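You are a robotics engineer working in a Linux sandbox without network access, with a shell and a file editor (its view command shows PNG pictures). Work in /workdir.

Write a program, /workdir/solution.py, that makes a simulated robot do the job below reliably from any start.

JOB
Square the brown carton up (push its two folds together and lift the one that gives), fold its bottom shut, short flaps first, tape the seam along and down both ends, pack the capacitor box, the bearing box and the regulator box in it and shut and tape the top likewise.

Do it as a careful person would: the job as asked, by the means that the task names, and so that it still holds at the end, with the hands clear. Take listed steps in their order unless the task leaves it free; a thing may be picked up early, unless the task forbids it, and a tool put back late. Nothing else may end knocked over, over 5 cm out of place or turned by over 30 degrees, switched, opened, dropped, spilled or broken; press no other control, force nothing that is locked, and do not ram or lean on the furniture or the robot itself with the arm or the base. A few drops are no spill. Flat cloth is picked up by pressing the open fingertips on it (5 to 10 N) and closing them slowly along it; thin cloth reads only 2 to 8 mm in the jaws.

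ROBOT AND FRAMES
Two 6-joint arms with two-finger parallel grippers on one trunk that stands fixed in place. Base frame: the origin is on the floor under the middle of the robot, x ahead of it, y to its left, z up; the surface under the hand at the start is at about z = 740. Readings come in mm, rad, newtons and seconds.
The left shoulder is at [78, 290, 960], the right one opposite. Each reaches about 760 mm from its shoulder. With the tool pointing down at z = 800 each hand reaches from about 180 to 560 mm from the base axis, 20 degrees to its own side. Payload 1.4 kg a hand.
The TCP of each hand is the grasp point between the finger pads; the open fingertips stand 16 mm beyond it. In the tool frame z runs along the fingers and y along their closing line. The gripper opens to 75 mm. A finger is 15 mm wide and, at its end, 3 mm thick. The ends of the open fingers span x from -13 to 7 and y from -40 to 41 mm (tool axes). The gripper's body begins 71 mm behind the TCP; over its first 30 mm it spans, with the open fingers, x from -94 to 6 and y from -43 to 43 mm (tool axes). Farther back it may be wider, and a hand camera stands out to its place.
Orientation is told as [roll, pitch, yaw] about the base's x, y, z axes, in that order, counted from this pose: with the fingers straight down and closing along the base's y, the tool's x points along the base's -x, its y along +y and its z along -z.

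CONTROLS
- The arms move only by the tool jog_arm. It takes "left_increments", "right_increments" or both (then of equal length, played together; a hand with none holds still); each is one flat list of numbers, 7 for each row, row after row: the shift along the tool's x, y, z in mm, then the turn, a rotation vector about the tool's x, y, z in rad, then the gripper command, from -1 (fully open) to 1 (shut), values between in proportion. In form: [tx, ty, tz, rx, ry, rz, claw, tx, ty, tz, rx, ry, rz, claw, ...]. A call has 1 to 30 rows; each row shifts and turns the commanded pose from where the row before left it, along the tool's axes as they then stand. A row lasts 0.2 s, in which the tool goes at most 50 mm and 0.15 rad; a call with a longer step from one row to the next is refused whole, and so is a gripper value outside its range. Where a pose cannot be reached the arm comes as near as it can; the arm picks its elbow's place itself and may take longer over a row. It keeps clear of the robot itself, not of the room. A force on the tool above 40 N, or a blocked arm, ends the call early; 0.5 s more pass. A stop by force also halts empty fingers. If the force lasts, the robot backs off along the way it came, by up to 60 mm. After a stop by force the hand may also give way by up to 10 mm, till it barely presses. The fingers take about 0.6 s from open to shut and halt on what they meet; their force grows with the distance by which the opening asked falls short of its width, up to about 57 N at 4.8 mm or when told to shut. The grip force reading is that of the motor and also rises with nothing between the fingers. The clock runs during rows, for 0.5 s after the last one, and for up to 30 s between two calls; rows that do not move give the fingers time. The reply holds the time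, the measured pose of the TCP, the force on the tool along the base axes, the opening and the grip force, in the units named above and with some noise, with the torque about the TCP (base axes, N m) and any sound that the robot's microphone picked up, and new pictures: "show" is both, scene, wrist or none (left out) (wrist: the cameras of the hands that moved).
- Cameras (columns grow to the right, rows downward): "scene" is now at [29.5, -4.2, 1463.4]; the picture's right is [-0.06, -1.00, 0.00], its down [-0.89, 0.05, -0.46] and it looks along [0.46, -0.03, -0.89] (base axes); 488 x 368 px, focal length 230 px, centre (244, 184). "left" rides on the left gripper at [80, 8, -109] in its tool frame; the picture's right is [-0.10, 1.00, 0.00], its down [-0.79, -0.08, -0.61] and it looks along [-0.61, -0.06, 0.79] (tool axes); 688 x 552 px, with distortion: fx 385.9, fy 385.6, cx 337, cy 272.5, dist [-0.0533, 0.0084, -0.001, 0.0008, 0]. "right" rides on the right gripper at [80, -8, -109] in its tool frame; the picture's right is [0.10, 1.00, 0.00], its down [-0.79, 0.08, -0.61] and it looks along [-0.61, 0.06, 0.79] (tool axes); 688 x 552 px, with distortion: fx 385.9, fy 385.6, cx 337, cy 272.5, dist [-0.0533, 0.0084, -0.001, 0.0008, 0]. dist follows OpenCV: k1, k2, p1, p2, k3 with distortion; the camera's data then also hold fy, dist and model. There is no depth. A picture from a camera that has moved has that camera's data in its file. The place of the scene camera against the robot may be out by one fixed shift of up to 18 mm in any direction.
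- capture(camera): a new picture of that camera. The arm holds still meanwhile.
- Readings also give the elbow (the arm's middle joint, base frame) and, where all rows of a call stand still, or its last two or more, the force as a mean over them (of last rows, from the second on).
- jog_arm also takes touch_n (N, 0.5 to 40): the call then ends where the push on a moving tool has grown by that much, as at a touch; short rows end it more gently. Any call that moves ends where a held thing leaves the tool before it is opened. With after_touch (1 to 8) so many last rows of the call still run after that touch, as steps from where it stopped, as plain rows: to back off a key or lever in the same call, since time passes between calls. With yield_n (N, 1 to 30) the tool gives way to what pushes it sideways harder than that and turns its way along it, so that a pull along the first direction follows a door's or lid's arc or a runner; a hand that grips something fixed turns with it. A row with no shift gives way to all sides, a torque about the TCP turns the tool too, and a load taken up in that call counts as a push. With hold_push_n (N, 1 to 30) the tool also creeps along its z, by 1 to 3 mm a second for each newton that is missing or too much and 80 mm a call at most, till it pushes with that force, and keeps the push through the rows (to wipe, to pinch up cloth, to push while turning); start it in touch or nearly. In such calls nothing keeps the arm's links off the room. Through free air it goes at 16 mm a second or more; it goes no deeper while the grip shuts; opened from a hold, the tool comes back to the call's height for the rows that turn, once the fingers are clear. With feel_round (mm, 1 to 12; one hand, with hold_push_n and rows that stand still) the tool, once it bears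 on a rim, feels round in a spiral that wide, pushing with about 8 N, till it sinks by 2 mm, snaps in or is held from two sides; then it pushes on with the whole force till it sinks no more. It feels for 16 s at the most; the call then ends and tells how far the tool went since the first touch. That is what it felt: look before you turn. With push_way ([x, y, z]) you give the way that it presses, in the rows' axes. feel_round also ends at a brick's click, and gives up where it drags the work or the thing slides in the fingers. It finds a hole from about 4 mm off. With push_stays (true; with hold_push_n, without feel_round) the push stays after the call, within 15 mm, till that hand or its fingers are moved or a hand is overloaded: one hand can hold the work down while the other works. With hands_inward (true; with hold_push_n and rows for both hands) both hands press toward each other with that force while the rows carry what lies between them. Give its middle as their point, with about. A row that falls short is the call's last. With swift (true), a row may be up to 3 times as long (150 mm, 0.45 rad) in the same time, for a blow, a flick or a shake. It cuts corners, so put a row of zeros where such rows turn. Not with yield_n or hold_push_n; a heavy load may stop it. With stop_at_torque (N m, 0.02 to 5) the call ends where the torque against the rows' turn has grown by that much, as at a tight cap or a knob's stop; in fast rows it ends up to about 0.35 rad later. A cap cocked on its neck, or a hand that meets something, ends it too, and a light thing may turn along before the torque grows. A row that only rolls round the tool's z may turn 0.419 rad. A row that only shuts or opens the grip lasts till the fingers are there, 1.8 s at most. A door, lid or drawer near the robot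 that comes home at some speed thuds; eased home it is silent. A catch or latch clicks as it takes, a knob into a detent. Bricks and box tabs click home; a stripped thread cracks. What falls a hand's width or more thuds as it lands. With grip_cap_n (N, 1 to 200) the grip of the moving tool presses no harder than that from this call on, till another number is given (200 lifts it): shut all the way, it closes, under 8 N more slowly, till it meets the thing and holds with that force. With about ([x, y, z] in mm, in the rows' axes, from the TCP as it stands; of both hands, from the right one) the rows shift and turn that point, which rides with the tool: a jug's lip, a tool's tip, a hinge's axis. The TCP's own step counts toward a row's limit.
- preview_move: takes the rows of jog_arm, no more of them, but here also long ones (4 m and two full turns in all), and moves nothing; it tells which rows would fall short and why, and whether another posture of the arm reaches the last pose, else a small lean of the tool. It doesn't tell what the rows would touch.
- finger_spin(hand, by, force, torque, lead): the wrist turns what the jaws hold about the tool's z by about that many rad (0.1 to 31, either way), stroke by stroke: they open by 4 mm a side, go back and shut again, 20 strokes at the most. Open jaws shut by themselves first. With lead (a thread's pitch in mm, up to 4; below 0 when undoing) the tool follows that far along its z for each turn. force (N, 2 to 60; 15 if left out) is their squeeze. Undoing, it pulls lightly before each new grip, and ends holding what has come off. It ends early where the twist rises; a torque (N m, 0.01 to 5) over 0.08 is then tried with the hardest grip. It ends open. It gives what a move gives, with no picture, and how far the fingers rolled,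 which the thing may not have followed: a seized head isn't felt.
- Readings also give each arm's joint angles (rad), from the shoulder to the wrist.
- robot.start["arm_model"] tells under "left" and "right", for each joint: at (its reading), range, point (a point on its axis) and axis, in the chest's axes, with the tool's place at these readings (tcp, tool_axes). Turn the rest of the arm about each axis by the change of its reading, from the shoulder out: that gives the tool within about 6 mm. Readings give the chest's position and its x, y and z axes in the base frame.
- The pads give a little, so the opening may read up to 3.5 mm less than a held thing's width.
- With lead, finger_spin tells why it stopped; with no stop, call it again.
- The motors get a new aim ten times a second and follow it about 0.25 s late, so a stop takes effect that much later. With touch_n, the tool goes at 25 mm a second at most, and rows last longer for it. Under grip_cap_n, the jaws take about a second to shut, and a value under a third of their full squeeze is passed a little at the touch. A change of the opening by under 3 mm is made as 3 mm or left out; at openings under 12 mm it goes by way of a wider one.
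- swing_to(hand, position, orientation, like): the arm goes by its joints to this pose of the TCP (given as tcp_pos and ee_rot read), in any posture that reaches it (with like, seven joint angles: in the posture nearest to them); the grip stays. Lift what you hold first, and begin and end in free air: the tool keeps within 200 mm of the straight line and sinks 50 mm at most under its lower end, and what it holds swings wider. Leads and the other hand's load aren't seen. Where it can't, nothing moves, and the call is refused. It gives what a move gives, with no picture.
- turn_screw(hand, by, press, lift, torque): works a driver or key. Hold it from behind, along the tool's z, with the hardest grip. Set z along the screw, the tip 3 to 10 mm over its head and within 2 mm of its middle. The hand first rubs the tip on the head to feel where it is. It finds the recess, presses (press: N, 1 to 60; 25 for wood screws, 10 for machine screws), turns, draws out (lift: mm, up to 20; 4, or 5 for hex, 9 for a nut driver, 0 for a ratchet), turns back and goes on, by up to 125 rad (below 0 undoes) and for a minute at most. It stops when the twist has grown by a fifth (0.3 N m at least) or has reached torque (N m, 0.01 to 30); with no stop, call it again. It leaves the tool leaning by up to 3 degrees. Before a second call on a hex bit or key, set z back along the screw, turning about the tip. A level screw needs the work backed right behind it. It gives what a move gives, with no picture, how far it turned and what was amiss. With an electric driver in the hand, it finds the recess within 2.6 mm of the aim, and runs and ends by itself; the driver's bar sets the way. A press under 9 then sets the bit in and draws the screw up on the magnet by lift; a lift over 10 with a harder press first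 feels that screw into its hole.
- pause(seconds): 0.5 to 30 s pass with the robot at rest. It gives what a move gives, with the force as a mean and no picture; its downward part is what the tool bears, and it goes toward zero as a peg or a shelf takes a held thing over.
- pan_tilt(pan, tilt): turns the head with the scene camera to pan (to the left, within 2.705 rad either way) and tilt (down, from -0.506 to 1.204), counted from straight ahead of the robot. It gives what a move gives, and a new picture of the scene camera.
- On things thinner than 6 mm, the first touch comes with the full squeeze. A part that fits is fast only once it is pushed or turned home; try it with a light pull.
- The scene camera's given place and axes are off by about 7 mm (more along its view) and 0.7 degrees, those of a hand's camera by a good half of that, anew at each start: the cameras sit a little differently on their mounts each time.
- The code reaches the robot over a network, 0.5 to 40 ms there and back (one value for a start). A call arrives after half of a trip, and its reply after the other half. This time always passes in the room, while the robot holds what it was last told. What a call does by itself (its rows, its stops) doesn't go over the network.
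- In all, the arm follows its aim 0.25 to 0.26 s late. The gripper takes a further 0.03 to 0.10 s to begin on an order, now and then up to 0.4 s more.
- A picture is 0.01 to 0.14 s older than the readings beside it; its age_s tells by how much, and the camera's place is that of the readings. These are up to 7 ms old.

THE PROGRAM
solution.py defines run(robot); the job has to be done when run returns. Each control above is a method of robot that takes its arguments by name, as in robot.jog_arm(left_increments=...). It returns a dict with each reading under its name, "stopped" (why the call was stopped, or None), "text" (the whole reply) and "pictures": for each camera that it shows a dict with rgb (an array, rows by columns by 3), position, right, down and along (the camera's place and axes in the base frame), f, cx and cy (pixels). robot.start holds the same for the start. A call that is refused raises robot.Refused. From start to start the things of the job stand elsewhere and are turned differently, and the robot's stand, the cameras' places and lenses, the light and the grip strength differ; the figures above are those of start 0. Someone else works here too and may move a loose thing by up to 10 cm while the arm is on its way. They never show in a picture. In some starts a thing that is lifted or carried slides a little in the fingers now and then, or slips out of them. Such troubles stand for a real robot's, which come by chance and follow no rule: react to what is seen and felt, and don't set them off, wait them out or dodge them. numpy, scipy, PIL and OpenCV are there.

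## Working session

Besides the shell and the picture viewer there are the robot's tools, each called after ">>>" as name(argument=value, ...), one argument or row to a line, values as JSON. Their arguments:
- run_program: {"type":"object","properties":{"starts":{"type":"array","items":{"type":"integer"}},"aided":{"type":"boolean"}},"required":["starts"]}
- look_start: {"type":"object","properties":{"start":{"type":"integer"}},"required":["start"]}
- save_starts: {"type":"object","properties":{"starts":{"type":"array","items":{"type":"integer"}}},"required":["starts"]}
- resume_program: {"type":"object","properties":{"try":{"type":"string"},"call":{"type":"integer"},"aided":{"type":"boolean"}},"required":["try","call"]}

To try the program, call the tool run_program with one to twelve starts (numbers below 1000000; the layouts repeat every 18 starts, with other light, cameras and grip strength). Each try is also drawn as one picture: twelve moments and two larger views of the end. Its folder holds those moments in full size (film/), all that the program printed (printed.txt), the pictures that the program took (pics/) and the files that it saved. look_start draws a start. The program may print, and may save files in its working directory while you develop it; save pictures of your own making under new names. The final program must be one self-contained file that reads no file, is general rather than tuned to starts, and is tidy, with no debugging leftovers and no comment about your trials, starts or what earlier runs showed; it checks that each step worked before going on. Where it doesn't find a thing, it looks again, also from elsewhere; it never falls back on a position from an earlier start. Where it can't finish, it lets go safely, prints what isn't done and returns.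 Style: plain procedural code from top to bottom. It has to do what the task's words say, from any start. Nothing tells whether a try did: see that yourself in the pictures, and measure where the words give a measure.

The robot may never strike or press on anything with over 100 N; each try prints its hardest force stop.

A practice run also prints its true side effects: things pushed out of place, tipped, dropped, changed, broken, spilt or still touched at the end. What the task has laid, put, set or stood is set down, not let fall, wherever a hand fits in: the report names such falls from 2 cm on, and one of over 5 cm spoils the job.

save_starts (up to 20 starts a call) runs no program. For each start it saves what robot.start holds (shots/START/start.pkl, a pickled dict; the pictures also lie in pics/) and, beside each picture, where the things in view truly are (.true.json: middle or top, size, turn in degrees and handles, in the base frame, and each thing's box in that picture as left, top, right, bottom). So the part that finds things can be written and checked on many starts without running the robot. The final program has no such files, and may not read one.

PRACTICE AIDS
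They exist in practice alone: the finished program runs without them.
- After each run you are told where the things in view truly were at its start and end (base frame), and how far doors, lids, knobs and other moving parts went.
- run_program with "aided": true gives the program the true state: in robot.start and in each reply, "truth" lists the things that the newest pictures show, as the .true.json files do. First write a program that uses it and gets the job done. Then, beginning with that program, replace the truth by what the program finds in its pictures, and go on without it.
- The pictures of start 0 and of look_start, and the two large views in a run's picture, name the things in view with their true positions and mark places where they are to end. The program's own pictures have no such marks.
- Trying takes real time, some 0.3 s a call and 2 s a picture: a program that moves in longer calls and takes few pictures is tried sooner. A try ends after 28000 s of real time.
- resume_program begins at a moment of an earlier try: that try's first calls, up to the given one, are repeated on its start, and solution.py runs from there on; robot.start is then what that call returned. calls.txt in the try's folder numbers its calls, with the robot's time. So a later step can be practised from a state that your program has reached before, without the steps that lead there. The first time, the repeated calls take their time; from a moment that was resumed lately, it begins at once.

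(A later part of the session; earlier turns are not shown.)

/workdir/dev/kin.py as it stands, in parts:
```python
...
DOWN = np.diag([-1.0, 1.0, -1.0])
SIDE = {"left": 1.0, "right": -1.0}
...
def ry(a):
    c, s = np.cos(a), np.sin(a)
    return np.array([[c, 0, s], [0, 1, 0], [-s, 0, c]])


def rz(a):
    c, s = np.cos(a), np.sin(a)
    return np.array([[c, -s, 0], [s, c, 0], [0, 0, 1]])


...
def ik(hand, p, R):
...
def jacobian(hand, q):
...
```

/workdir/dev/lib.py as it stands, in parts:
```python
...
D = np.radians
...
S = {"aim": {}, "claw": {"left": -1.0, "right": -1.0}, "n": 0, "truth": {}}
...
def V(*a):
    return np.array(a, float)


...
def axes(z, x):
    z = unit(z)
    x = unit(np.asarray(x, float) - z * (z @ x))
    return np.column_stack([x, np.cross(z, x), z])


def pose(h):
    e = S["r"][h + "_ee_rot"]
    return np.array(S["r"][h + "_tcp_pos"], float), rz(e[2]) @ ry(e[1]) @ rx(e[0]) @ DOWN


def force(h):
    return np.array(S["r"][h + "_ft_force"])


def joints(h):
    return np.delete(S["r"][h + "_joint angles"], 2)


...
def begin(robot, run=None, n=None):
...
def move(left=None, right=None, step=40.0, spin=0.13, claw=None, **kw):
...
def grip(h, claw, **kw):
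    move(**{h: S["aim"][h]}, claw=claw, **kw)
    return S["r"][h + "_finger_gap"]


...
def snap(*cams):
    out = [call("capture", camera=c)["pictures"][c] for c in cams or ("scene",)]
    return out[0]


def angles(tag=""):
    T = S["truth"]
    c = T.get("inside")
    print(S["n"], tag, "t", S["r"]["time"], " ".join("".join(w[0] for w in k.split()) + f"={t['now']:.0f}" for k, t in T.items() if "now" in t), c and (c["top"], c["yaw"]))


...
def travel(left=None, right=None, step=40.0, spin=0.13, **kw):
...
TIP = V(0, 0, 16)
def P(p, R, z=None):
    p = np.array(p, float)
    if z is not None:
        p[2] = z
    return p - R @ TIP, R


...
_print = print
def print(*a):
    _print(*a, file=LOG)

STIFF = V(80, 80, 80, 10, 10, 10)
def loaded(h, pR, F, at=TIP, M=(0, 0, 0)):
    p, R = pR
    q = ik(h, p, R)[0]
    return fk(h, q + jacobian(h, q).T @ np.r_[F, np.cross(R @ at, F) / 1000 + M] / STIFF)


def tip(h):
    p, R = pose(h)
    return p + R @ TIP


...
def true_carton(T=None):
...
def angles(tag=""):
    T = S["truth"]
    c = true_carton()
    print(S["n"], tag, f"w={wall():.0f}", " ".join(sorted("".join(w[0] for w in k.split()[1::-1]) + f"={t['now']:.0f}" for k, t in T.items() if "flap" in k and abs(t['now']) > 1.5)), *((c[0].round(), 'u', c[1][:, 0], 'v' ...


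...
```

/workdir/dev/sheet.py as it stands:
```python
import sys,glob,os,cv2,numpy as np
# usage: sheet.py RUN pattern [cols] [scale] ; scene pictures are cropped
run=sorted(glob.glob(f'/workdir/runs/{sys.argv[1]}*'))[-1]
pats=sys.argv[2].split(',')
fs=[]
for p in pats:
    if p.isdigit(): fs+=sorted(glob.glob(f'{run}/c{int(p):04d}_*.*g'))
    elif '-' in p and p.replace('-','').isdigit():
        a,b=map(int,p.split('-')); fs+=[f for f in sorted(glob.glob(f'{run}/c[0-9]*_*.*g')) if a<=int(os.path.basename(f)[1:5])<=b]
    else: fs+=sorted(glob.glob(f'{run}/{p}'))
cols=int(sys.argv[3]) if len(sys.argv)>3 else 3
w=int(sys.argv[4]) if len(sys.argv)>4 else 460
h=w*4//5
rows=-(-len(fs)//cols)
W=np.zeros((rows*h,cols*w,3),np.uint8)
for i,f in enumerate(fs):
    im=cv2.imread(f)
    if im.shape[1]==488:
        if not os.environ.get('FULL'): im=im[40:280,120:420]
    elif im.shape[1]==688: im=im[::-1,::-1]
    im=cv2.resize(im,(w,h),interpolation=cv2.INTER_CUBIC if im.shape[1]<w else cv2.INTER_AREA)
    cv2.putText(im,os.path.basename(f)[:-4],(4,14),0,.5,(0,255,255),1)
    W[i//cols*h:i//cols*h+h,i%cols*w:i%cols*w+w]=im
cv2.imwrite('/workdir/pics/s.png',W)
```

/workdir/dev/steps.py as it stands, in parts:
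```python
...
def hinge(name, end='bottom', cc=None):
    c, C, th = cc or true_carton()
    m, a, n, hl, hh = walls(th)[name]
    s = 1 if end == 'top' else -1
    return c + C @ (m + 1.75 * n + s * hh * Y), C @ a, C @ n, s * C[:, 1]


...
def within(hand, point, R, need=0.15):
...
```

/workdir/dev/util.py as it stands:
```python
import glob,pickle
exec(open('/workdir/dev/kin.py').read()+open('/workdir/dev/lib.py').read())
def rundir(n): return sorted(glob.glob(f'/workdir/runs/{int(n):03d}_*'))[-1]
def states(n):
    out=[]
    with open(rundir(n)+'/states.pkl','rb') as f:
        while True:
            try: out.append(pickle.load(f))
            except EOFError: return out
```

View /workdir/start0/pics/000_scene.png

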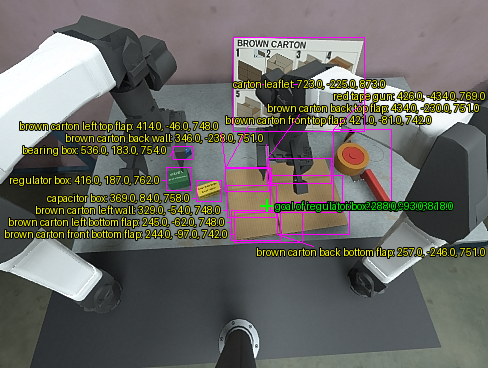

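View /workdir/runs/033_start17/film.png

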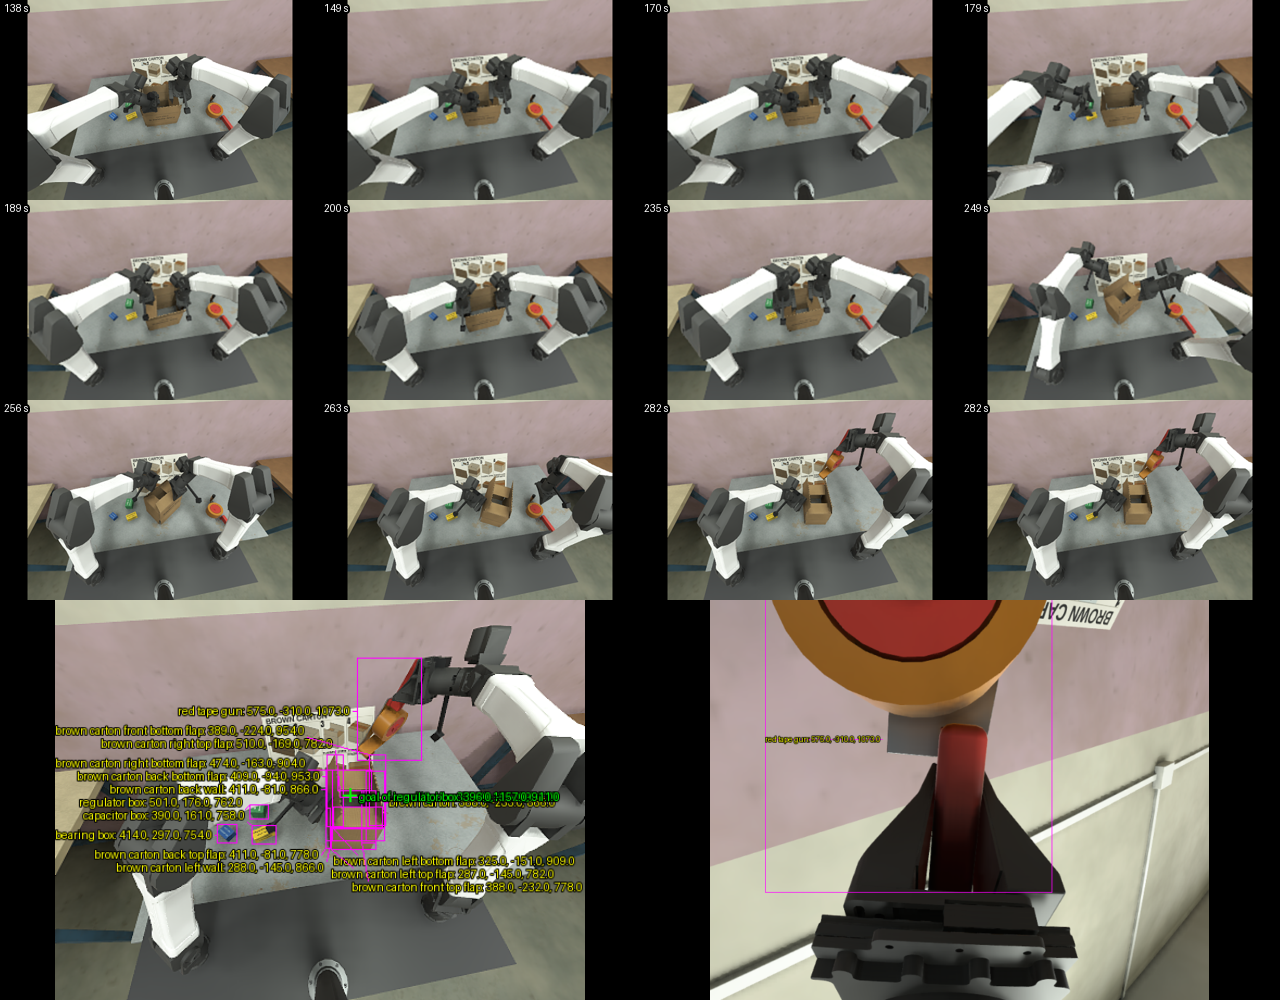

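```bash
cd /workdir; ./l 033; ls pics; cat runs/033_start17/printed.txt | tail -30; ls runs/030_start16 runs/029_start17 runs/003_start0; python3 -c "
import json
for t in json.load(open('shots/17/pics/000_scene.true.json'))['things']: print(t)
" | cut -c1-420 | grep -v flap
```

```text
/workdir/runs/033_start17
144 moved w=87 bf=2 bl=107 br=107 [425. -85. 867.] u [ 0.54 -0.84 -0.  ] v [-0.  0. -1.]
148 -20 w=87 bl=106 br=106 [424. -85. 866.] u [ 0.54 -0.84  0.  ] v [-0. -0. -1.]
    [ 2.5 -0.5  1.9] [ 0.1 -0.5  0.6]
149 0 w=87 bl=106 br=106 [423. -85. 866.] u [ 0.54 -0.84  0.  ] v [ 0. -0. -1.]
    [ 8.1 -1.7  1.7] [-2.3 -2.1 -0.2]
150 20 w=87 bb=9 bf=13 bl=106 br=106 [427. -87. 866.] u [ 0.6 -0.8  0. ] v [ 0. -0. -1.]
    [9.2 1.6 4. ] [-6.7 -4.  -0.4]
151 40 w=87 bb=14 bf=16 bl=106 br=106 [427. -87. 866.] u [ 0.6 -0.8  0. ] v [ 0. -0. -1.]
    [7.8 5.  4.3] [-9.5 -5.3  0.2]
152 60 w=87 bb=16 bf=21 bl=106 br=106 tb=2 [429. -86. 866.] u [ 0.6 -0.8  0. ] v [ 0. -0. -1.]
    [8.3 3.7 6.7] [-12.6  -5.1   1.6]
153 80 w=87 bb=27 bf=28 bl=106 br=106 tb=6 tf=-4 [432. -83. 866.] u [ 0.6 -0.8  0. ] v [ 0. -0. -1.]
    [8.4 4.2 8.2] [-10.4  -5.6   7.1]
154 90 w=87 bb=32 bf=30 bl=106 br=106 tb=7 tf=-6 [434. -82. 866.] u [ 0.6 -0.8  0. ] v [-0. -0. -1.]
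    [5.6 4.5 8.9] [-8.5 -3.6 11.5]
157 both w=87 bb=41 bf=32 bl=106 br=106 tf=2 [426. -87. 866.] u [ 0.6 -0.8  0. ] v [ 0.  0. -1.]
160 held w=87 bb=20 bf=14 bl=96 br=104 [ 389. -165.  867.] u [ 0.95 -0.3   0.  ] v [ 0.    0.01 -1.  ]
162  r [ 261.4 -493.4  765.1] lag [-1.24 -2.84  4.1 ] [-0.6  0.3  0.3] F [-1.5 -1.6  4.4] gap 74.9
163  r [ 263.8 -494.1  764. ] lag [ 1.16 -3.54  3.  ] [-0.4 -0.3 -0.6] F [-1.2  0.1  2.1] gap 22.0
{'name': 'red tape gun', 'centre': [306.0, -460.0, 769.0], 'size': [307.0, 125.0, 58.0], 'yaw': 25.0, 'tilt': 0, 'foot_top_z': [740.0, 798.0], 'handles': [[228.0, -515.0, 769.0]]}
165  r [ 254.4 -489.8  897.5] lag [ -8.24   0.76 -13.5 ] [-0.   3.3 -0.2] F [ 0.5  0.5 -5.2] gap 22.0
[-0.18, 0.2, 0.01] {'name': 'red tape gun', 'centre': [295.0, -457.0, 892.0], 'size': [307.0, 125.0, 58.0], 'yaw': 26.0, 'tilt': 9, 'foot_top_z': [838.0, 947.0], 'handles': [[220.0, -513.0, 907.0]]}
166  roller [ 533. -253.  947.] F [-6.5  1.2 -8.5] gap 22.0 ([6.0, -2.0, -7.0], [-87.0, -16.0, 6.0])
167  w=87 bb=20 bf=14 bl=96 br=104 [ 399. -157.  866.] u [ 0.99 -0.11  0.  ] v [ 0. -0. -1.]
all0.png
all1.png
m0.png
m1.png
s.png
runs/003_start0:
calls.txt
film
film.png
pics
printed.txt
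solution.py

runs/029_start17:
c0079_scene.png
c0092_scene.png
c0096_scene.png
calls.txt
film
film.png
log.txt
pics
printed.txt
solution.py
states.pkl

runs/030_start16:
c0001_scene.png
c0010_scene.png
c0017_scene.png
c0026_scene.png
c0032_scene.png
c0036_scene.png
calls.txt
film
film.png
log.txt
pics
printed.txt
solution.py
states.pkl
{'name': 'brown carton', 'centre': [290.0, -25.0, 742.0], 'size': [220.0, 101.0, 4.0], 'yaw': -90.0, 'tilt': 0, 'foot_top_z': [740.0, 743.0]}
{'name': 'capacitor box', 'centre': [392.0, 158.0, 758.0], 'size': [75.0, 36.0, 36.0], 'yaw': -68.0, 'tilt': 0, 'foot_top_z': [740.0, 776.0], 'box': [198, 174, 219, 191]}
{'name': 'brown carton inside', 'top': [245.0, -25.0, 818.0], 'size': [208.0, 138.0], 'yaw': -90.0}
{'name': 'bearing box', 'centre': [414.0, 297.0, 754.0], 'size': [50.0, 40.0, 28.0], 'yaw': 44.0, 'tilt': 0, 'foot_top_z': [740.0, 768.0], 'box': [167, 172, 184, 187]}
{'name': 'regulator box', 'centre': [501.0, 176.0, 762.0], 'size': [70.0, 50.0, 45.0], 'yaw': 169.0, 'tilt': 0, 'foot_top_z': [740.0, 785.0], 'box': [197, 149, 214, 170]}
{'name': 'brown carton left wall', 'centre': [290.0, 10.0, 748.0], 'moves': 'turns', 'axis': [-1.0, 0.0, 0.0], 'pivot': [290.0, -65.0, 749.0], 'now': 2.0, 'shut_open': [90.0, 0.0], 'box': [225, 195, 265, 219]}
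{'name': 'brown carton back wall', 'centre': [290.0, -175.0, 751.0], 'moves': 'turns', 'axis': [-1.0, 0.0, 0.0], 'pivot': [290.0, -285.0, 749.0], 'now': 178.0, 'shut_open': [90.0, 0.0], 'box': [263, 193, 324, 219]}
{'name': 'carton leaflet', 'centre': [669.0, -100.0, 873.0], 'size': [420.0, 193.0, 265.0], 'yaw': -90.0, 'tilt': 0, 'foot_top_z': [740.0, 1005.0], 'box': [216, 71, 329, 149]}
{'name': 'red tape gun', 'centre': [304.0, -466.0, 769.0], 'size': [307.0, 125.0, 58.0], 'yaw': 10.0, 'tilt': 0, 'foot_top_z': [740.0, 798.0], 'handles': [[215.0, -499.0, 769.0]], 'box': [345, 166, 385, 221]}
```

```bash
cd /workdir/dev; cat > t1.py <<'E'
exec(open('util.py').read())
import sys
for n in (33,30,23):
    prev=None
    for k,name,s,_ in states(n):
        if name!='jog_arm': continue
        for h in SIDE:
            qa=ik(h,*s['aim'][h])[0]; q=np.delete(s['r'][h+'_joint angles'],2)
            if prev is not None:
                dq=qa-ik(h,*prev['aim'][h])[0]
                if abs(dq).max()>.1 and np.linalg.norm(s['r'][h+'_ft_force'])<5: _print(n,k,h[0],(1000*(q-qa)).round(),dq.round(2),s['r'][h+'_ft_force'])
        prev=s
E
python3 t1.py | head -50; cat ../runs/033_start17/calls.txt | tail -32 | cut -c1-150
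```

```text
33 141 l [  3.  10. -12.  13.   1.  -1.] [-0.02 -0.26  0.47 -0.63 -0.72 -1.31] [1.9, -3.5, 2.6]
33 141 r [10.  4. -8.  6. 16. 13.] [-0.71 -0.42  0.46 -0.2  -0.29 -0.74] [2.1, 0.9, 0.9]
33 142 l [  3. -10. -11.   9.   1.   1.] [-0.    0.02  0.24 -0.26 -0.   -0.  ] [-0.8, -1.5, 2.0]
33 144 l [  3. -16.   4. -18. -22. -11.] [ 0.08  0.28 -0.31 -0.06  0.42  0.46] [-2.3, 2.9, -1.5]
33 146 l [  1.  -4.  14. -11.  -8.  -6.] [ 0.   -0.01 -0.25  0.26 -0.   -0.  ] [-0.7, 1.9, -1.7]
33 147 r [-2. -1.  3.  5.  8. -1.] [ 0.37  0.19 -0.06 -0.19 -0.43  0.06] [0.7, -0.4, 0.4]
33 148 r [ -1.  -4. -10.   9.   4.   2.] [ 0.01  0.02  0.14 -0.16  0.    0.01] [0.1, -0.5, 0.6]
33 159 r [ 2.  5. -6.  6. -7. -0.] [-0.5  -0.34  0.6  -0.03  0.45 -0.08] [4.6, -1.2, 1.4]
33 161 r [ 1. -5. -5.  5.  8. -8.] [-0.78 -0.02  0.42 -0.39 -0.35  1.87] [-0.4, -1.7, 1.4]
33 162 r [ -4. -16.  -6.  19.   8.  -8.] [ 0.    0.37  0.16 -0.53  0.    0.  ] [-1.5, -1.6, 4.4]
30 4 r [ 9. -8. -4.  2.  3.  1.] [-0.57  0.11  0.27 -0.44 -0.34  2.09] [-1.8, 1.5, -0.3]
30 5 r [  4. -17.  -9.  20.   3.   1.] [ 0.    0.33  0.15 -0.47  0.   -0.  ] [-1.1, 1.4, 3.2]
30 9 r [ -3.  32.   4.  85. -25.  32.] [ 1.16 -0.37  0.33 -1.12  0.69 -2.  ] [2.7, 0.0, -2.5]
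30 11 r [ -1.   4.  -0.  68. -20.  25.] [ 0.    0.1   0.14 -0.24  0.    0.  ] [-0.8, 0.2, -1.0]
30 27 r [  6.  -3. -21. -42.  22.  10.] [-0.26 -0.19  0.23 -0.12 -0.36  0.19] [0.7, 0.6, 1.6]
30 28 r [  4. -12. -14. -26.   2.  38.] [-0.33  0.02  0.16 -0.24 -0.42  0.21] [0.0, 1.1, 1.4]
30 29 r [  3. -15. -13. -14.   2.  48.] [-0.16  0.12  0.04 -0.18 -0.21  0.12] [-0.9, 0.3, 0.1]
30 33 r [ -3.   1.  -8. -22. -11.  13.] [ 0.   -0.14  0.    0.13  0.    0.  ] [2.2, 0.0, -2.6]
23 27 r [ -8. -20.  -2.  16. -17.  -8.] [ 0.09  0.31  0.16 -0.26  0.07  0.21] [0.3, -0.1, 1.9]
23 28 r [  0. -19.   7.  22.   0.  10.] [-0.21  0.51  0.05 -0.92 -0.18 -0.37] [-0.7, -0.6, 1.5]
23 30 r [  1.   2.  11. -21.  27. -29.] [-0.1  -0.53 -0.24  1.17 -0.22  0.34] [0.8, 0.3, -1.4]
23 31 r [ -1.  -9.  12. -16.  32. -24.] [-0.12 -0.05 -0.35  0.6  -0.26  0.09] [-0.5, -1.6, -1.4]
23 32 r [ -1. -15.  10. -22.  41. -16.] [-0.12  0.13 -0.35  0.39 -0.25 -0.  ] [-1.5, -2.9, -1.4]
23 33 r [ -3. -18.   6. -27.  38.  -7.] [-0.11  0.22 -0.35  0.32 -0.23 -0.04] [0.0, -2.1, 1.0]
23 34 r [ -3. -24.  11. -27.  21.  -3.] [-0.09  0.29 -0.41  0.32 -0.19 -0.07] [-2.6, -2.9, -1.6]
23 37 r [ -8.   4.   5.  -5. -10.  -9.] [ 0.16 -0.36  0.31 -0.26  0.32  0.1 ] [-0.4, -0.7, -1.0]
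23 38 r [  3.  -2. -13.  -5.   7.  -9.] [-1.65 -0.01  0.17  0.17 -0.34  0.77] [0.9, -0.4, 2.0]
136 203.8 s capture
137 214.3 s pause
138 224.8 s pause
139 235.3 s pause
140 236.3 s jog_arm
141 239.6 s jog_arm
142 240.5 s jog_arm
143 241.6 s jog_arm
144 243.6 s jog_arm
145 244.7 s jog_arm
146 245.6 s jog_arm
147 247.7 s jog_arm
148 249.0 s jog_arm
149 250.4 s jog_arm
150 251.9 s jog_arm
151 253.2 s jog_arm
152 254.3 s jog_arm
153 255.6 s jog_arm
154 256.5 s jog_arm
155 256.5 s capture
156 257.8 s jog_arm
157 259.6 s jog_arm
158 260.7 s jog_arm
159 262.8 s jog_arm
160 262.8 s capture
161 267.8 s jog_arm
162 269.5 s jog_arm
163 272.8 s jog_arm
164 274.9 s jog_arm
165 276.4 s pause
166 282.1 s jog_arm
167 282.1 s capture
```

```bash
cd /workdir/dev; cat >> steps.py <<'E'


def servo(goals, most=12, gain=1.0, rounds=1, tol=2.5, step=10, **kw):
    push = S.setdefault('push', {h: np.zeros(3) for h in SIDE})
    for _ in range(rounds):
        st = move(**{h: loaded(h, g, push[h]) for h, g in goals.items()}, step=step, **kw)
        worst = 0
        for h, (p, R) in goals.items():
            e = p + R @ TIP - tip(h)
            J = jacobian(h, joints(h))[:3]
            push[h] = push[h] + gain * np.linalg.solve(J / STIFF @ J.T, e / 1000)
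            push[h] *= min(1, most / np.linalg.norm(push[h]))
            worst = max(worst, np.linalg.norm(e))
        if worst < tol or st:
            break
    return worst
E
cat > e16.py <<'E'
def run(robot):
    begin(robot,'033_start17',148)
    cc=true_carton(); u=cc[1][:,0]
    H={'left':hinge('back',cc=cc),'right':hinge('front',cc=cc)}
    def pt(hand,al,r=68,s=0):
        h,a,n,up=H[hand]
        nn=n*np.cos(D(al))+Z*np.sin(D(al)); t=np.interp(al,[0,90],[1,0])
        R=axes(-Z+1.0*u-.5*t*n,-u) if hand=='left' else axes(-Z-n*(.5+.3*t)-.4*u,n)
        return within(hand,h+s*a+r*(Z*np.cos(D(al))-n*np.sin(D(al)))+5*nn,R,.3)
    S['push']={k:-4*H[k][2] for k in SIDE}
    for al in (5,10,20,30,40,50,60,70,80,90,90):
        r=np.interp(al,[50,90],[66,58])
        e=servo({k:pt(k,al,r,-SIDE[k]*np.interp(al,[40,80],[3,25])) for k in SIDE}); angles(al); print('   %.0f'%e,force('left'),force('right'),S['push']['left'],S['push']['right'])
        if al in (40,70): snap()
    snap('scene','left','right')
E
./mk steps.py e16.py
```

```text
dry end 164
```

>>> resume_program(
  try="033_start17",
  call=148,
  aided=true,
)

```text
start 17: the program ran to its end; ended at 262 s after 16 calls; force stops 0; side effects: none; picture: runs/034_start17/film.png
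truly, at the start (base frame, mm): brown carton middle [290.0, -25.0, 742.0], turned -90.0 degrees; capacitor box middle [392.0, 158.0, 758.0], turned -68.0 degrees; brown carton inside top [245.0, -25.0, 818.0], turned -90.0 degrees; bearing box middle [414.0, 297.0, 754.0], turned 44.0 degrees; regulator box middle [501.0, 176.0, 762.0], turned 169.0 degrees; brown carton left wall middle [290.0, 10.0, 748.0], turned to 2.0 degrees (shut 90.0, open 0.0); brown carton front bottom flap middle [201.0, -25.0, 742.0], turned to 0.0 degrees (shut 90.0, open 0.0); brown carton left bottom flap middle [205.0, 10.0, 748.0], turned to 0.0 degrees (shut 90.0, open 0.0); brown carton back wall middle [290.0, -175.0, 751.0], turned to 178.0 degrees (shut 90.0, open 0.0); brown carton back bottom flap middle [201.0, -175.0, 751.0], turned to 0.0 degrees (shut 90.0, open 0.0); brown carton left top flap middle [375.0, 10.0, 748.0], turned to 0.0 degrees (shut 90.0, open 0.0); brown carton front top flap middle [379.0, -25.0, 742.0], turned to 0.0 degrees (shut 90.0, open 0.0); brown carton back top flap middle [379.0, -175.0, 751.0], turned to 0.0 degrees (shut 90.0, open 0.0); carton leaflet middle [669.0, -100.0, 873.0], turned -90.0 degrees; red tape gun middle [304.0, -466.0, 769.0], turned 10.0 degrees
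truly, at the end (base frame, mm): brown carton middle [314.0, -195.0, 866.0], turned -39.0 degrees; capacitor box middle [390.0, 161.0, 758.0], turned -72.0 degrees; brown carton inside top [362.0, -136.0, 911.0], turned -39.0 degrees; bearing box middle [414.0, 297.0, 754.0], turned 44.0 degrees; regulator box middle [501.0, 176.0, 762.0], turned 169.0 degrees; brown carton back bottom flap middle [416.0, -81.0, 955.0], turned to 0.9 degrees (shut 90.0, open 0.0); brown carton back wall middle [416.0, -80.0, 866.0], turned to 92.6 degrees (shut 90.0, open 0.0); brown carton right bottom flap middle [424.0, -184.0, 904.0], turned to 104.5 degrees (shut 90.0, open 0.0); brown carton front bottom flap middle [325.0, -180.0, 950.0], turned to 29.3 degrees (shut 90.0, open 0.0); brown carton left bottom flap middle [307.0, -92.0, 909.0], turned to 95.7 degrees (shut 90.0, open 0.0); brown carton back top flap middle [417.0, -80.0, 778.0], turned to -1.1 degrees (shut 90.0, open 0.0); brown carton left wall middle [279.0, -66.0, 866.0], turned to 87.4 degrees (shut 90.0, open 0.0); brown carton right top flap middle [451.0, -209.0, 782.0], turned to -0.0 degrees (shut 90.0, open 0.0); brown carton left top flap middle [278.0, -66.0, 782.0], turned to -1.3 degrees (shut 90.0, open 0.0); carton leaflet middle [669.0, -100.0, 873.0], turned -90.0 degrees; red tape gun middle [304.0, -466.0, 769.0], turned 10.0 degrees
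truly, parts that move: brown carton left wall turns from 90 (shut) to 0 (open) degrees: 2 at the start, 2 to 87.5 on the way, 87.4 at the end; brown carton front bottom flap turns from 90 (shut) to 0 (open) degrees: 0 at the start, -1.4 to 55.6 on the way, 29.3 at the end; brown carton left bottom flap turns from 90 (shut) to 0 (open) degrees: 0 at the start, 0 to 114.2 on the way, 95.7 at the end; brown carton back wall turns from 90 (shut) to 0 (open) degrees: 178 at the start, 92.5 to 178 on the way, 92.6 at the end; brown carton back bottom flap turns from 90 (shut) to 0 (open) degrees: 0 at the start, -0.6 to 12.2 on the way, 0.9 at the end; brown carton left top flap turns from 90 (shut) to 0 (open) degrees: 0 at the start, -1.3 to 0 on the way, -1.3 at the end; brown carton front top flap turns from 90 (shut) to 0 (open) degrees: 0 at the start, 0 to 14.4 on the way, 1.8 at the end; brown carton back top flap turns from 90 (shut) to 0 (open) degrees: 0 at the start, -1.3 to 1.2 on the way, -1.1 at the end
```

```bash
cd /workdir; ./l; python3 dev/sheet.py 034 149-170 3 460
```

```text
/workdir/runs/034_start17
149 5 w=87 bb=4 bf=8 bl=106 br=106 [427. -93. 866.] u [ 0.62 -0.79 -0.  ] v [-0.  0. -1.]
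   14 [ 9.7 -0.5  1.2] [-3.2 -2.5 -0.1] [-2.02 -1.38  1.5 ] [ 2.36  2.19 -1.4 ]
150 10 w=87 bb=4 bf=10 bl=106 br=106 [429. -92. 866.] u [ 0.61 -0.79 -0.  ] v [-0.  0. -1.]
   10 [-1.5  3.4 -2.7] [-3.3 -3.2  1.3] [-1.72 -1.37  1.43] [ 1.76  2.45 -3.01]
151 20 w=87 bb=8 bf=15 bl=106 br=106 [429. -92. 866.] u [ 0.61 -0.79 -0.  ] v [-0.  0. -1.]
   8 [4.7 1.7 0.2] [-3.3 -3.4  5.4] [-2.66 -1.6   1.2 ] [ 2.4   4.03 -5.93]
152 30 w=87 bb=9 bf=33 bl=106 br=106 tf=5 [423. -97. 866.] u [ 0.61 -0.79  0.  ] v [ 0.  0. -1.]
   11 [ 7.7 -0.1  3.1] [-2.9 -3.8  3.5] [-3.54 -2.12  0.04] [ 1.6  3.2 -5.9]
153 40 w=87 bb=11 bf=47 bl=106 br=106 tf=12 [ 415. -103.  866.] u [ 0.61 -0.79  0.  ] v [ 0.01  0.01 -1.  ]
   14 [5.6 1.6 2.8] [-3.2 -2.2  3.9] [-3.94 -2.5  -1.88] [ 1.4   2.71 -4.72]
155 50 w=88 bb=12 bf=56 bl=96 br=105 tf=14 [ 412. -105.  865.] u [ 0.61 -0.79 -0.  ] v [ 0.01  0.01 -1.  ]
   17 [7.2 1.8 4. ] [-3.7 -0.9  3. ] [-5.36 -2.27 -3.15] [ 2.41  1.79 -3.34]
156 60 w=87 bf=29 bl=96 br=104 tf=2 [ 365. -138.  866.] u [ 0.77 -0.64  0.  ] v [ 0.  0. -1.]
   52 [ 3.9 -3.3  1.6] [-1.5 -0.3 -0.7] [-0.33  2.27  2.61] [ 1.11  0.26 -0.6 ]
157 70 w=87 bf=29 bl=96 br=104 tf=2 [ 365. -138.  866.] u [ 0.77 -0.64  0.  ] v [ 0. -0. -1.]
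   5 [ 1.  -1.3  0.4] [-3.2 -0.3 -1. ] [-0.17  1.36  1.6 ] [ 0.51 -0.14 -0.44]
159 80 w=87 bf=29 bl=96 br=104 tf=2 [ 365. -138.  866.] u [ 0.77 -0.64  0.  ] v [ 0. -0. -1.]
   5 [ 2.3 -2.7  1.4] [-3.3 -0.7 -1. ] [-0.62  0.77  1.46] [ 0.58  0.07 -0.6 ]
160 90 w=87 bf=29 bl=96 br=104 tf=2 [ 365. -138.  866.] u [ 0.77 -0.64  0.  ] v [ 0. -0. -1.]
   1 [ 3.  -2.6  0.6] [-1.8  0.2 -0.7] [-0.73  1.14  1.77] [ 0.55  0.32 -0.76]
161 90 w=87 bf=29 bl=96 br=104 tf=2 [ 365. -138.  866.] u [ 0.77 -0.64  0.  ] v [ 0. -0. -1.]
   1 [ 1.8 -0.6  1.5] [-2.6 -0.7  0.1] [-0.84  1.46  2.05] [ 0.53  0.46 -0.88]
```

View /workdir/pics/s.png

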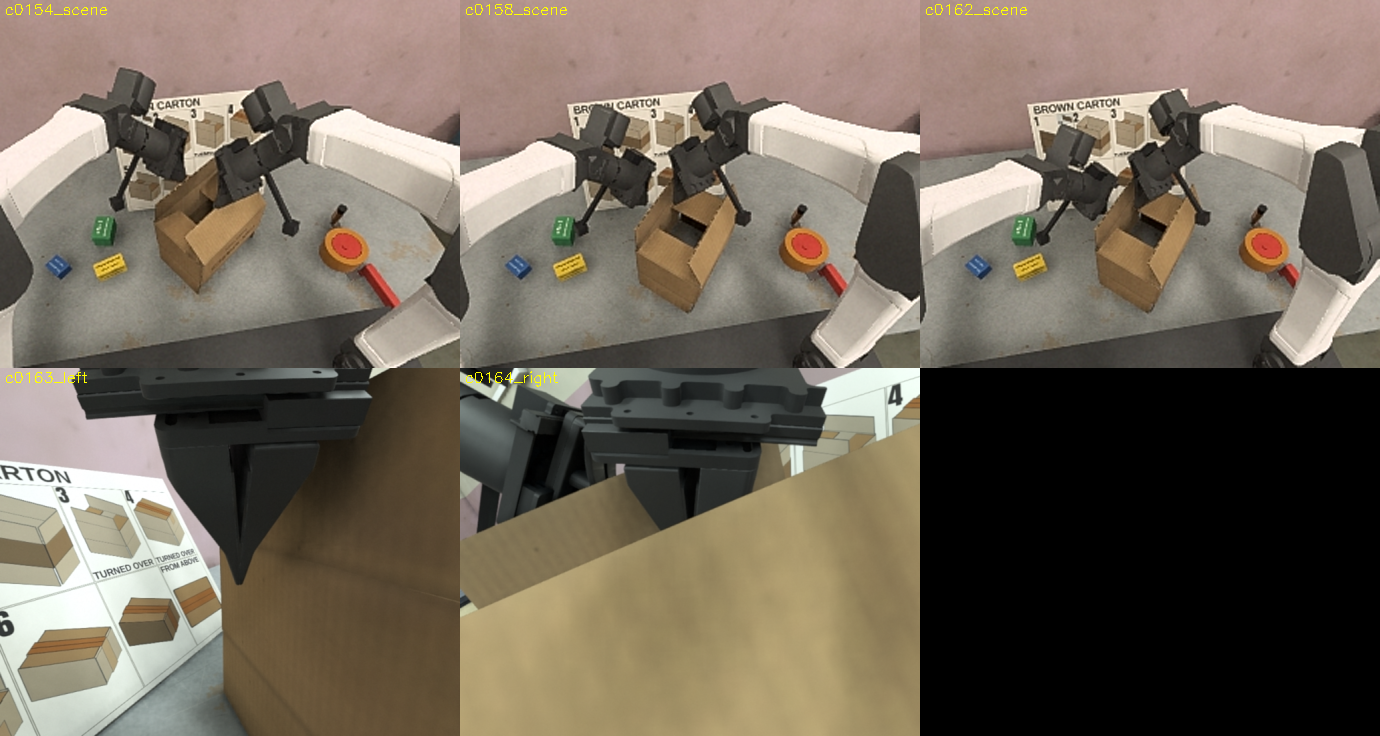

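```bash
cd /workdir/dev
cat > e17.py <<'E'
def run(robot):
    begin(robot,'033_start17',146)
    c,C,th=true_carton()
    h,a,n,up=hinge('back'); RL=axes(-Z+a,-a)
    g=h-30*a+52*Z
    move((g+65*Z,RL)); move((g,RL)); grip('left',1,grip_cap_n=200)
    Q=rz(D(-42)-np.arctan2(a[1],a[0])); G=(V(430,-90,c[2]+2)+Q@(g-c),Q@RL); move(G,step=15); move(loaded('left',G,-5*Z)); angles('moved')
    cc=true_carton(); u=cc[1][:,0]
    def pt(hand,al,r=62,s=0):
        h,a,n,up=hinge('back' if hand=='left' else 'front',cc=cc)
        nn=n*np.cos(D(al))+Z*np.sin(D(al)); t=np.interp(al,[20,80],[1,0])
        R=axes(-Z+.8*u-.8*t*n,-u) if hand=='left' else axes(-Z-n*.9-.3*u,n)
        return within(hand,h+s*a+r*(Z*np.cos(D(al))-n*np.sin(D(al)))+5*nn,R,.3),nn
    move(right=pt('right',-30,s=10)[0],claw=1)
    for al,F in ((-5,0),(5,3),(15,5),(30,6),(45,6),(60,6),(75,6),(90,6),(90,10)):
        p,nn=pt('right',al,np.interp(al,[40,90],[62,52]),10+max(0,al-30)*.7); move(right=loaded('right',p,-F*nn),step=10); angles(al); print('   ',tip('right')-p[0]-p[1]@TIP,force('right'),force('left'))
    snap()
    move(G,claw=-.5); move([(G[0]+65*Z,G[1]),pt('left',-25,110,-20)[0]]); angles('let go'); cc=true_carton()
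    move(pt('left',-25,s=-20)[0],claw=1)
    for al,F in ((-5,0),(5,3),(15,5),(30,6),(45,6),(60,6),(75,6),(90,6)):
        p,nn=pt('left',al,np.interp(al,[40,90],[62,52]),-20); move(loaded('left',p,-F*nn),step=10); angles(al); print('   ',tip('left')-p[0]-p[1]@TIP,force('right'),force('left'))
    snap('scene','left','right')
E
./mk steps.py e17.py
```

```text
dry end 176
```

>>> resume_program(
  try="033_start17",
  call=146,
  aided=true,
)

```text
start 17: the program ran to its end; ended at 277 s after 30 calls; force stops 0; side effects: spares is still touched; spares back bottom is still touched; spares front bottom is still touched; picture: runs/035_start17/film.png
truly, at the start (base frame, mm): brown carton middle [290.0, -25.0, 742.0], turned -90.0 degrees; capacitor box middle [392.0, 158.0, 758.0], turned -68.0 degrees; brown carton inside top [245.0, -25.0, 818.0], turned -90.0 degrees; bearing box middle [414.0, 297.0, 754.0], turned 44.0 degrees; regulator box middle [501.0, 176.0, 762.0], turned 169.0 degrees; brown carton left wall middle [290.0, 10.0, 748.0], turned to 2.0 degrees (shut 90.0, open 0.0); brown carton front bottom flap middle [201.0, -25.0, 742.0], turned to 0.0 degrees (shut 90.0, open 0.0); brown carton left bottom flap middle [205.0, 10.0, 748.0], turned to 0.0 degrees (shut 90.0, open 0.0); brown carton back wall middle [290.0, -175.0, 751.0], turned to 178.0 degrees (shut 90.0, open 0.0); brown carton back bottom flap middle [201.0, -175.0, 751.0], turned to 0.0 degrees (shut 90.0, open 0.0); brown carton left top flap middle [375.0, 10.0, 748.0], turned to 0.0 degrees (shut 90.0, open 0.0); brown carton front top flap middle [379.0, -25.0, 742.0], turned to 0.0 degrees (shut 90.0, open 0.0); brown carton back top flap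 middle [379.0, -175.0, 751.0], turned to 0.0 degrees (shut 90.0, open 0.0); carton leaflet middle [669.0, -100.0, 873.0], turned -90.0 degrees; red tape gun middle [304.0, -466.0, 769.0], turned 10.0 degrees
truly, at the end (base frame, mm): brown carton middle [413.0, -156.0, 866.0], turned -10.0 degrees; capacitor box middle [390.0, 161.0, 758.0], turned -72.0 degrees; brown carton inside top [427.0, -81.0, 911.0], turned -10.0 degrees; bearing box middle [414.0, 297.0, 754.0], turned 44.0 degrees; regulator box middle [501.0, 176.0, 762.0], turned 169.0 degrees; brown carton back bottom flap middle [444.0, -17.0, 954.0], turned to 17.4 degrees (shut 90.0, open 0.0); brown carton back wall middle [446.0, -6.0, 866.0], turned to 92.6 degrees (shut 90.0, open 0.0); brown carton front bottom flap middle [415.0, -150.0, 955.0], turned to 9.9 degrees (shut 90.0, open 0.0); brown carton right bottom flap middle [504.0, -92.0, 904.0], turned to 104.4 degrees (shut 90.0, open 0.0); brown carton left bottom flap middle [357.0, -70.0, 909.0], turned to 95.6 degrees (shut 90.0, open 0.0); brown carton front top flap middle [414.0, -155.0, 778.0], turned to 1.8 degrees (shut 90.0, open 0.0); brown carton back top flap middle [446.0, -8.0, 778.0], turned to 2.5 degrees (shut 90.0, open 0.0); brown carton left wall middle [320.0, -62.0, 866.0], turned to 87.4 degrees (shut 90.0, open 0.0); brown carton right top flap middle [539.0, -100.0, 782.0], turned to 1.3 degrees (shut 90.0, open 0.0); brown carton left top flap middle [319.0, -61.0, 782.0], turned to -1.3 degrees (shut 90.0, open 0.0); carton leaflet middle [681.0, -98.0, 873.0], turned -91.0 degrees
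truly, parts that move: brown carton left wall turns from 90 (shut) to 0 (open) degrees: 2 at the start, 2 to 92.4 on the way, 87.4 at the end; brown carton front bottom flap turns from 90 (shut) to 0 (open) degrees: 0 at the start, -1.4 to 12.3 on the way, 9.9 at the end; brown carton left bottom flap turns from 90 (shut) to 0 (open) degrees: 0 at the start, 0 to 114.2 on the way, 95.6 at the end; brown carton back wall turns from 90 (shut) to 0 (open) degrees: 178 at the start, 87.6 to 178 on the way, 92.6 at the end; brown carton back bottom flap turns from 90 (shut) to 0 (open) degrees: 0 at the start, -1.8 to 17.4 on the way, 17.4 at the end; brown carton left top flap turns from 90 (shut) to 0 (open) degrees: 0 at the start, -1.3 to 0 on the way, -1.3 at the end; brown carton front top flap turns from 90 (shut) to 0 (open) degrees: 0 at the start, 0 to 1.8 on the way, 1.8 at the end; brown carton back top flap turns from 90 (shut) to 0 (open) degrees: 0 at the start, 0 to 16.1 on the way, 2.5 at the end
```

```bash
cd /workdir; ./l; python3 dev/sheet.py 035 149-190 2 460
```

```text
/workdir/runs/035_start17
151 moved w=87 bb=-2 bl=106 br=106 [435. -91. 867.] u [ 0.72 -0.69  0.  ] v [ 0. -0. -1.]
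153 -5 w=87 bb=-2 bl=106 br=106 [434. -91. 866.] u [ 0.72 -0.69 -0.  ] v [ 0.  0. -1.]
    [-2.6  -0.15  0.38] [-0.1  0.   0.5] [ 1.8 -1.2  4.8]
154 5 w=87 bf=3 bl=106 br=106 [437. -89. 868.] u [ 0.72 -0.69 -0.  ] v [-0.01 -0.01 -1.  ]
    [2.92 2.92 3.03] [-2.5 -2.  -2. ] [ 3.1 -0.1  3.3]
155 15 w=87 bb=3 bf=4 bl=106 br=106 [441. -85. 872.] u [ 0.74 -0.68 -0.  ] v [-0.05 -0.05 -1.  ]
    [4.97 3.95 3.27] [-4.4 -2.  -1.3] [2.4 0.4 1.9]
156 30 w=87 bb=6 bf=6 bl=106 br=106 tb=2 [445. -81. 874.] u [ 0.75 -0.66 -0.  ] v [-0.08 -0.08 -0.99]
    [-0.32 -1.24 -5.88] [-5.3 -3.2 -0.5] [ 4.  -0.3  3.6]
157 45 w=87 bb=8 bf=6 bl=106 br=106 tb=4 [449. -78. 876.] u [ 0.76 -0.65 -0.01] v [-0.09 -0.1  -0.99]
    [-11.88  -5.47 -14.89] [-5.1 -4.  -0.7] [3.4 1.1 1.9]
158 60 w=87 bb=8 bf=2 bl=106 br=106 tb=5 [449. -77. 875.] u [ 0.76 -0.65 -0.01] v [-0.09 -0.09 -0.99]
    [-20.68 -12.64 -21.42] [-7.5 -4.6 -0.3] [3.5 1.  2.4]
159 75 w=90 bb=5 bf=5 bl=96 br=105 tb=12 tr=2 [453. -77. 870.] u [ 0.76 -0.65 -0.01] v [-0.06 -0.05 -1.  ]
    [-25.1  -14.29 -16.02] [-6.  -3.7  4.1] [4.4 3.2 1.8]
160 90 w=92 bb=3 bf=9 bl=96 br=104 tb=16 tr=2 [458. -77. 866.] u [ 0.77 -0.64 -0.01] v [-0.02 -0.02 -1.  ]
    [-24.34 -14.31 -15.31] [-5.4 -3.   4.4] [2.3 2.  2.9]
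161 90 w=92 bb=2 bf=12 bl=96 br=104 tb=16 tr=2 [457. -78. 866.] u [ 0.77 -0.64 -0.01] v [-0.02 -0.01 -1.  ]
    [-23.04 -17.28 -22.39] [-5.2 -2.7  5. ] [2.9 0.  3.1]
164 let go w=91 bf=4 bl=96 br=104 tb=5 tr=2 [455. -64. 866.] u [ 0.86 -0.51  0.  ] v [ 0. -0. -1.]
166 -5 w=91 bf=4 bl=96 br=104 tb=5 tr=2 [455. -64. 866.] u [ 0.86 -0.51  0.  ] v [ 0. -0. -1.]
    [-0.04 -0.96 -5.05] [-1.3 -1.3  2.1] [ 3.2 -0.4 -0.2]
167 5 w=90 bb=2 bf=5 bl=96 br=104 tb=5 tr=2 [454. -66. 866.] u [ 0.88 -0.48  0.  ] v [ 0. -0. -1.]
    [-7.36 -6.24 -4.85] [ 0.  -1.8  3.2] [1.2 0.9 0. ]
168 15 w=87 bb=4 bf=5 bl=96 br=104 tb=4 [440. -70. 866.] u [ 0.95 -0.3   0.  ] v [-0. -0. -1.]
    [-14.7   -8.25  -8.14] [ 0.3 -1.4  3.1] [6.8 0.5 1.1]
169 30 w=87 bb=4 bf=9 bl=96 br=104 tb=4 [431. -77. 866.] u [ 0.98 -0.19  0.  ] v [ 0. -0. -1.]
    [-19.07  -1.88 -17.81] [-1.1 -2.   4.6] [1.4 4.9 0.1]
170 45 w=87 bb=5 bf=9 bl=96 br=104 tb=4 [430. -79. 866.] u [ 0.98 -0.18  0.  ] v [-0. -0. -1.]
    [-16.88   8.87 -25.69] [-0.4 -3.2  3.8] [-0.2  6.5  1.4]
171 60 w=87 bb=2 bf=10 bl=96 br=104 tb=3 [430. -80. 866.] u [ 0.98 -0.17 -0.  ] v [-0.  0. -1.]
    [-13.56  17.15 -24.92] [-1. -3.  5.] [4.3 3.  1.9]
172 75 w=87 bb=12 bf=10 bl=96 br=104 tb=3 tf=2 [430. -81. 866.] u [ 0.99 -0.17  0.  ] v [ 0. -0. -1.]
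    [ -7.54  19.3  -17.07] [-1.1 -2.2  3.1] [2.  2.5 4.8]
173 90 w=87 bb=17 bf=10 bl=96 br=104 tb=2 tf=2 [430. -81. 866.] u [ 0.99 -0.17  0.  ] v [ 0. -0. -1.]
    [-2.   19.28 -9.55] [-1.  -1.4  3.9] [1.2 3.9 5.2]
```

View /workdir/pics/s.png

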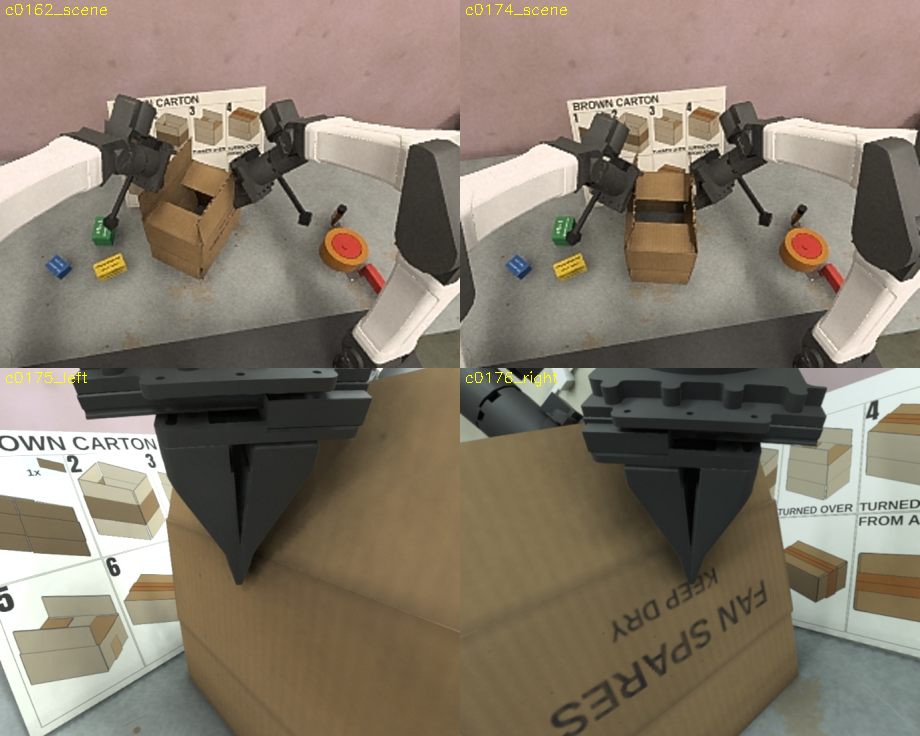

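```bash
cd /workdir/dev
cat > e18.py <<'E'
def run(robot):
    begin(robot,'035_start17',151)
    p,R=pose('left'); move((p,R),claw=-1); move((p+70*Z,R),(V(300,-400,1000),ry(-.5)@DOWN))
    for name in ('back','front'):
        cc=true_carton(); h,a,n,up=hinge(name,cc=cc)
        def pt(al,depth=24,r=55):
            d=Z*np.cos(D(al))-n*np.sin(D(al))
            return P(h+(depth-110)*a+r*d,axes(a-.35*d,-d))
        travel(pt(0,-30,100),claw=-.2); move([pt(0,-30,60),pt(0)],step=15); angles('at'); print(grip('left',1))
        for al in (0,10,20,35,50,65,80,90):
            p,R=pt(al); move(loaded('left',(p,R),-6*Z,R.T@(h-30*a-p),min(al/40,.35)*np.cross(n,Z)),step=10); angles(al); print('   ',tip('left')-p-R@TIP,force('left'),S['r']['left_ft_torque'],S['r']['left_finger_gap'])
        snap()
        move([pt(70),pt(45)],step=10); grip('left',.2); move(pt(45,-30)); angles('out')
    snap()
E
./mk steps.py e18.py
```

```text
dry end 184
```

>>> resume_program(
  try="035_start17",
  call=151,
  aided=true,
)

```text
start 17: the program ran to its end; ended at 292 s after 33 calls; force stops 0; side effects: none; picture: runs/036_start17/film.png
truly, at the start (base frame, mm): brown carton middle [290.0, -25.0, 742.0], turned -90.0 degrees; capacitor box middle [392.0, 158.0, 758.0], turned -68.0 degrees; brown carton inside top [245.0, -25.0, 818.0], turned -90.0 degrees; bearing box middle [414.0, 297.0, 754.0], turned 44.0 degrees; regulator box middle [501.0, 176.0, 762.0], turned 169.0 degrees; brown carton left wall middle [290.0, 10.0, 748.0], turned to 2.0 degrees (shut 90.0, open 0.0); brown carton front bottom flap middle [201.0, -25.0, 742.0], turned to 0.0 degrees (shut 90.0, open 0.0); brown carton left bottom flap middle [205.0, 10.0, 748.0], turned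 to 0.0 degrees (shut 90.0, open 0.0); brown carton back wall middle [290.0, -175.0, 751.0], turned to 178.0 degrees (shut 90.0, open 0.0); brown carton back bottom flap middle [201.0, -175.0, 751.0], turned to 0.0 degrees (shut 90.0, open 0.0); brown carton left top flap middle [375.0, 10.0, 748.0], turned to 0.0 degrees (shut 90.0, open 0.0); brown carton front top flap middle [379.0, -25.0, 742.0], turned to 0.0 degrees (shut 90.0, open 0.0); brown carton back top flap middle [379.0, -175.0, 751.0], turned to 0.0 degrees (shut 90.0, open 0.0); carton leaflet middle [669.0, -100.0, 873.0], turned -90.0 degrees; red tape gun middle [304.0, -466.0, 769.0], turned 10.0 degrees
truly, at the end (base frame, mm): brown carton middle [384.0, -145.0, 866.0], turned -49.0 degrees; capacitor box middle [390.0, 161.0, 758.0], turned -72.0 degrees; brown carton inside top [442.0, -95.0, 911.0], turned -49.0 degrees; regulator box middle [501.0, 176.0, 762.0], turned 169.0 degrees; brown carton left wall middle [371.0, -12.0, 866.0], turned to 87.4 degrees (shut 90.0, open 0.0); brown carton left bottom flap middle [394.0, -42.0, 909.0], turned to 95.7 degrees (shut 90.0, open 0.0); brown carton front bottom flap middle [403.0, -128.0, 945.0], turned to 42.9 degrees (shut 90.0, open 0.0); brown carton left top flap middle [370.0, -12.0, 782.0], turned to -1.3 degrees (shut 90.0, open 0.0); brown carton back bottom flap middle [485.0, -66.0, 945.0], turned to 42.8 degrees (shut 90.0, open 0.0); brown carton back wall middle [504.0, -49.0, 866.0], turned to 92.6 degrees (shut 90.0, open 0.0); brown carton front top flap middle [384.0, -145.0, 778.0], turned to -0.2 degrees (shut 90.0, open 0.0); red tape gun middle [304.0, -466.0, 769.0], turned 10.0 degrees; brown carton right bottom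 flap middle [494.0, -153.0, 904.0], turned to 104.3 degrees (shut 90.0, open 0.0); brown carton back top flap middle [503.0, -50.0, 778.0], turned to 2.0 degrees (shut 90.0, open 0.0); brown carton right wall middle [517.0, -182.0, 866.0], turned to 87.4 degrees (shut 90.0, open 0.0); brown carton right top flap middle [516.0, -181.0, 782.0], turned to 1.5 degrees (shut 90.0, open 0.0)
truly, parts that move: brown carton left wall turns from 90 (shut) to 0 (open) degrees: 2 at the start, 2 to 88.4 on the way, 87.4 at the end; brown carton front bottom flap turns from 90 (shut) to 0 (open) degrees: 0 at the start, -0.1 to 83.3 on the way, 42.9 at the end; brown carton left bottom flap turns from 90 (shut) to 0 (open) degrees: 0 at the start, 0 to 106.1 on the way, 95.7 at the end; brown carton back wall turns from 90 (shut) to 0 (open) degrees: 178 at the start, 91.6 to 178 on the way, 92.6 at the end; brown carton back bottom flap turns from 90 (shut) to 0 (open) degrees: 0 at the start, -1.8 to 81.4 on the way, 42.8 at the end; brown carton left top flap turns from 90 (shut) to 0 (open) degrees: 0 at the start, -1.3 to 0 on the way, -1.3 at the end; brown carton front top flap turns from 90 (shut) to 0 (open) degrees: 0 at the start, -1.3 to 1.8 on the way, -0.2 at the end; brown carton back top flap turns from 90 (shut) to 0 (open) degrees: 0 at the start, 0 to 4.8 on the way, 2 at the end
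```

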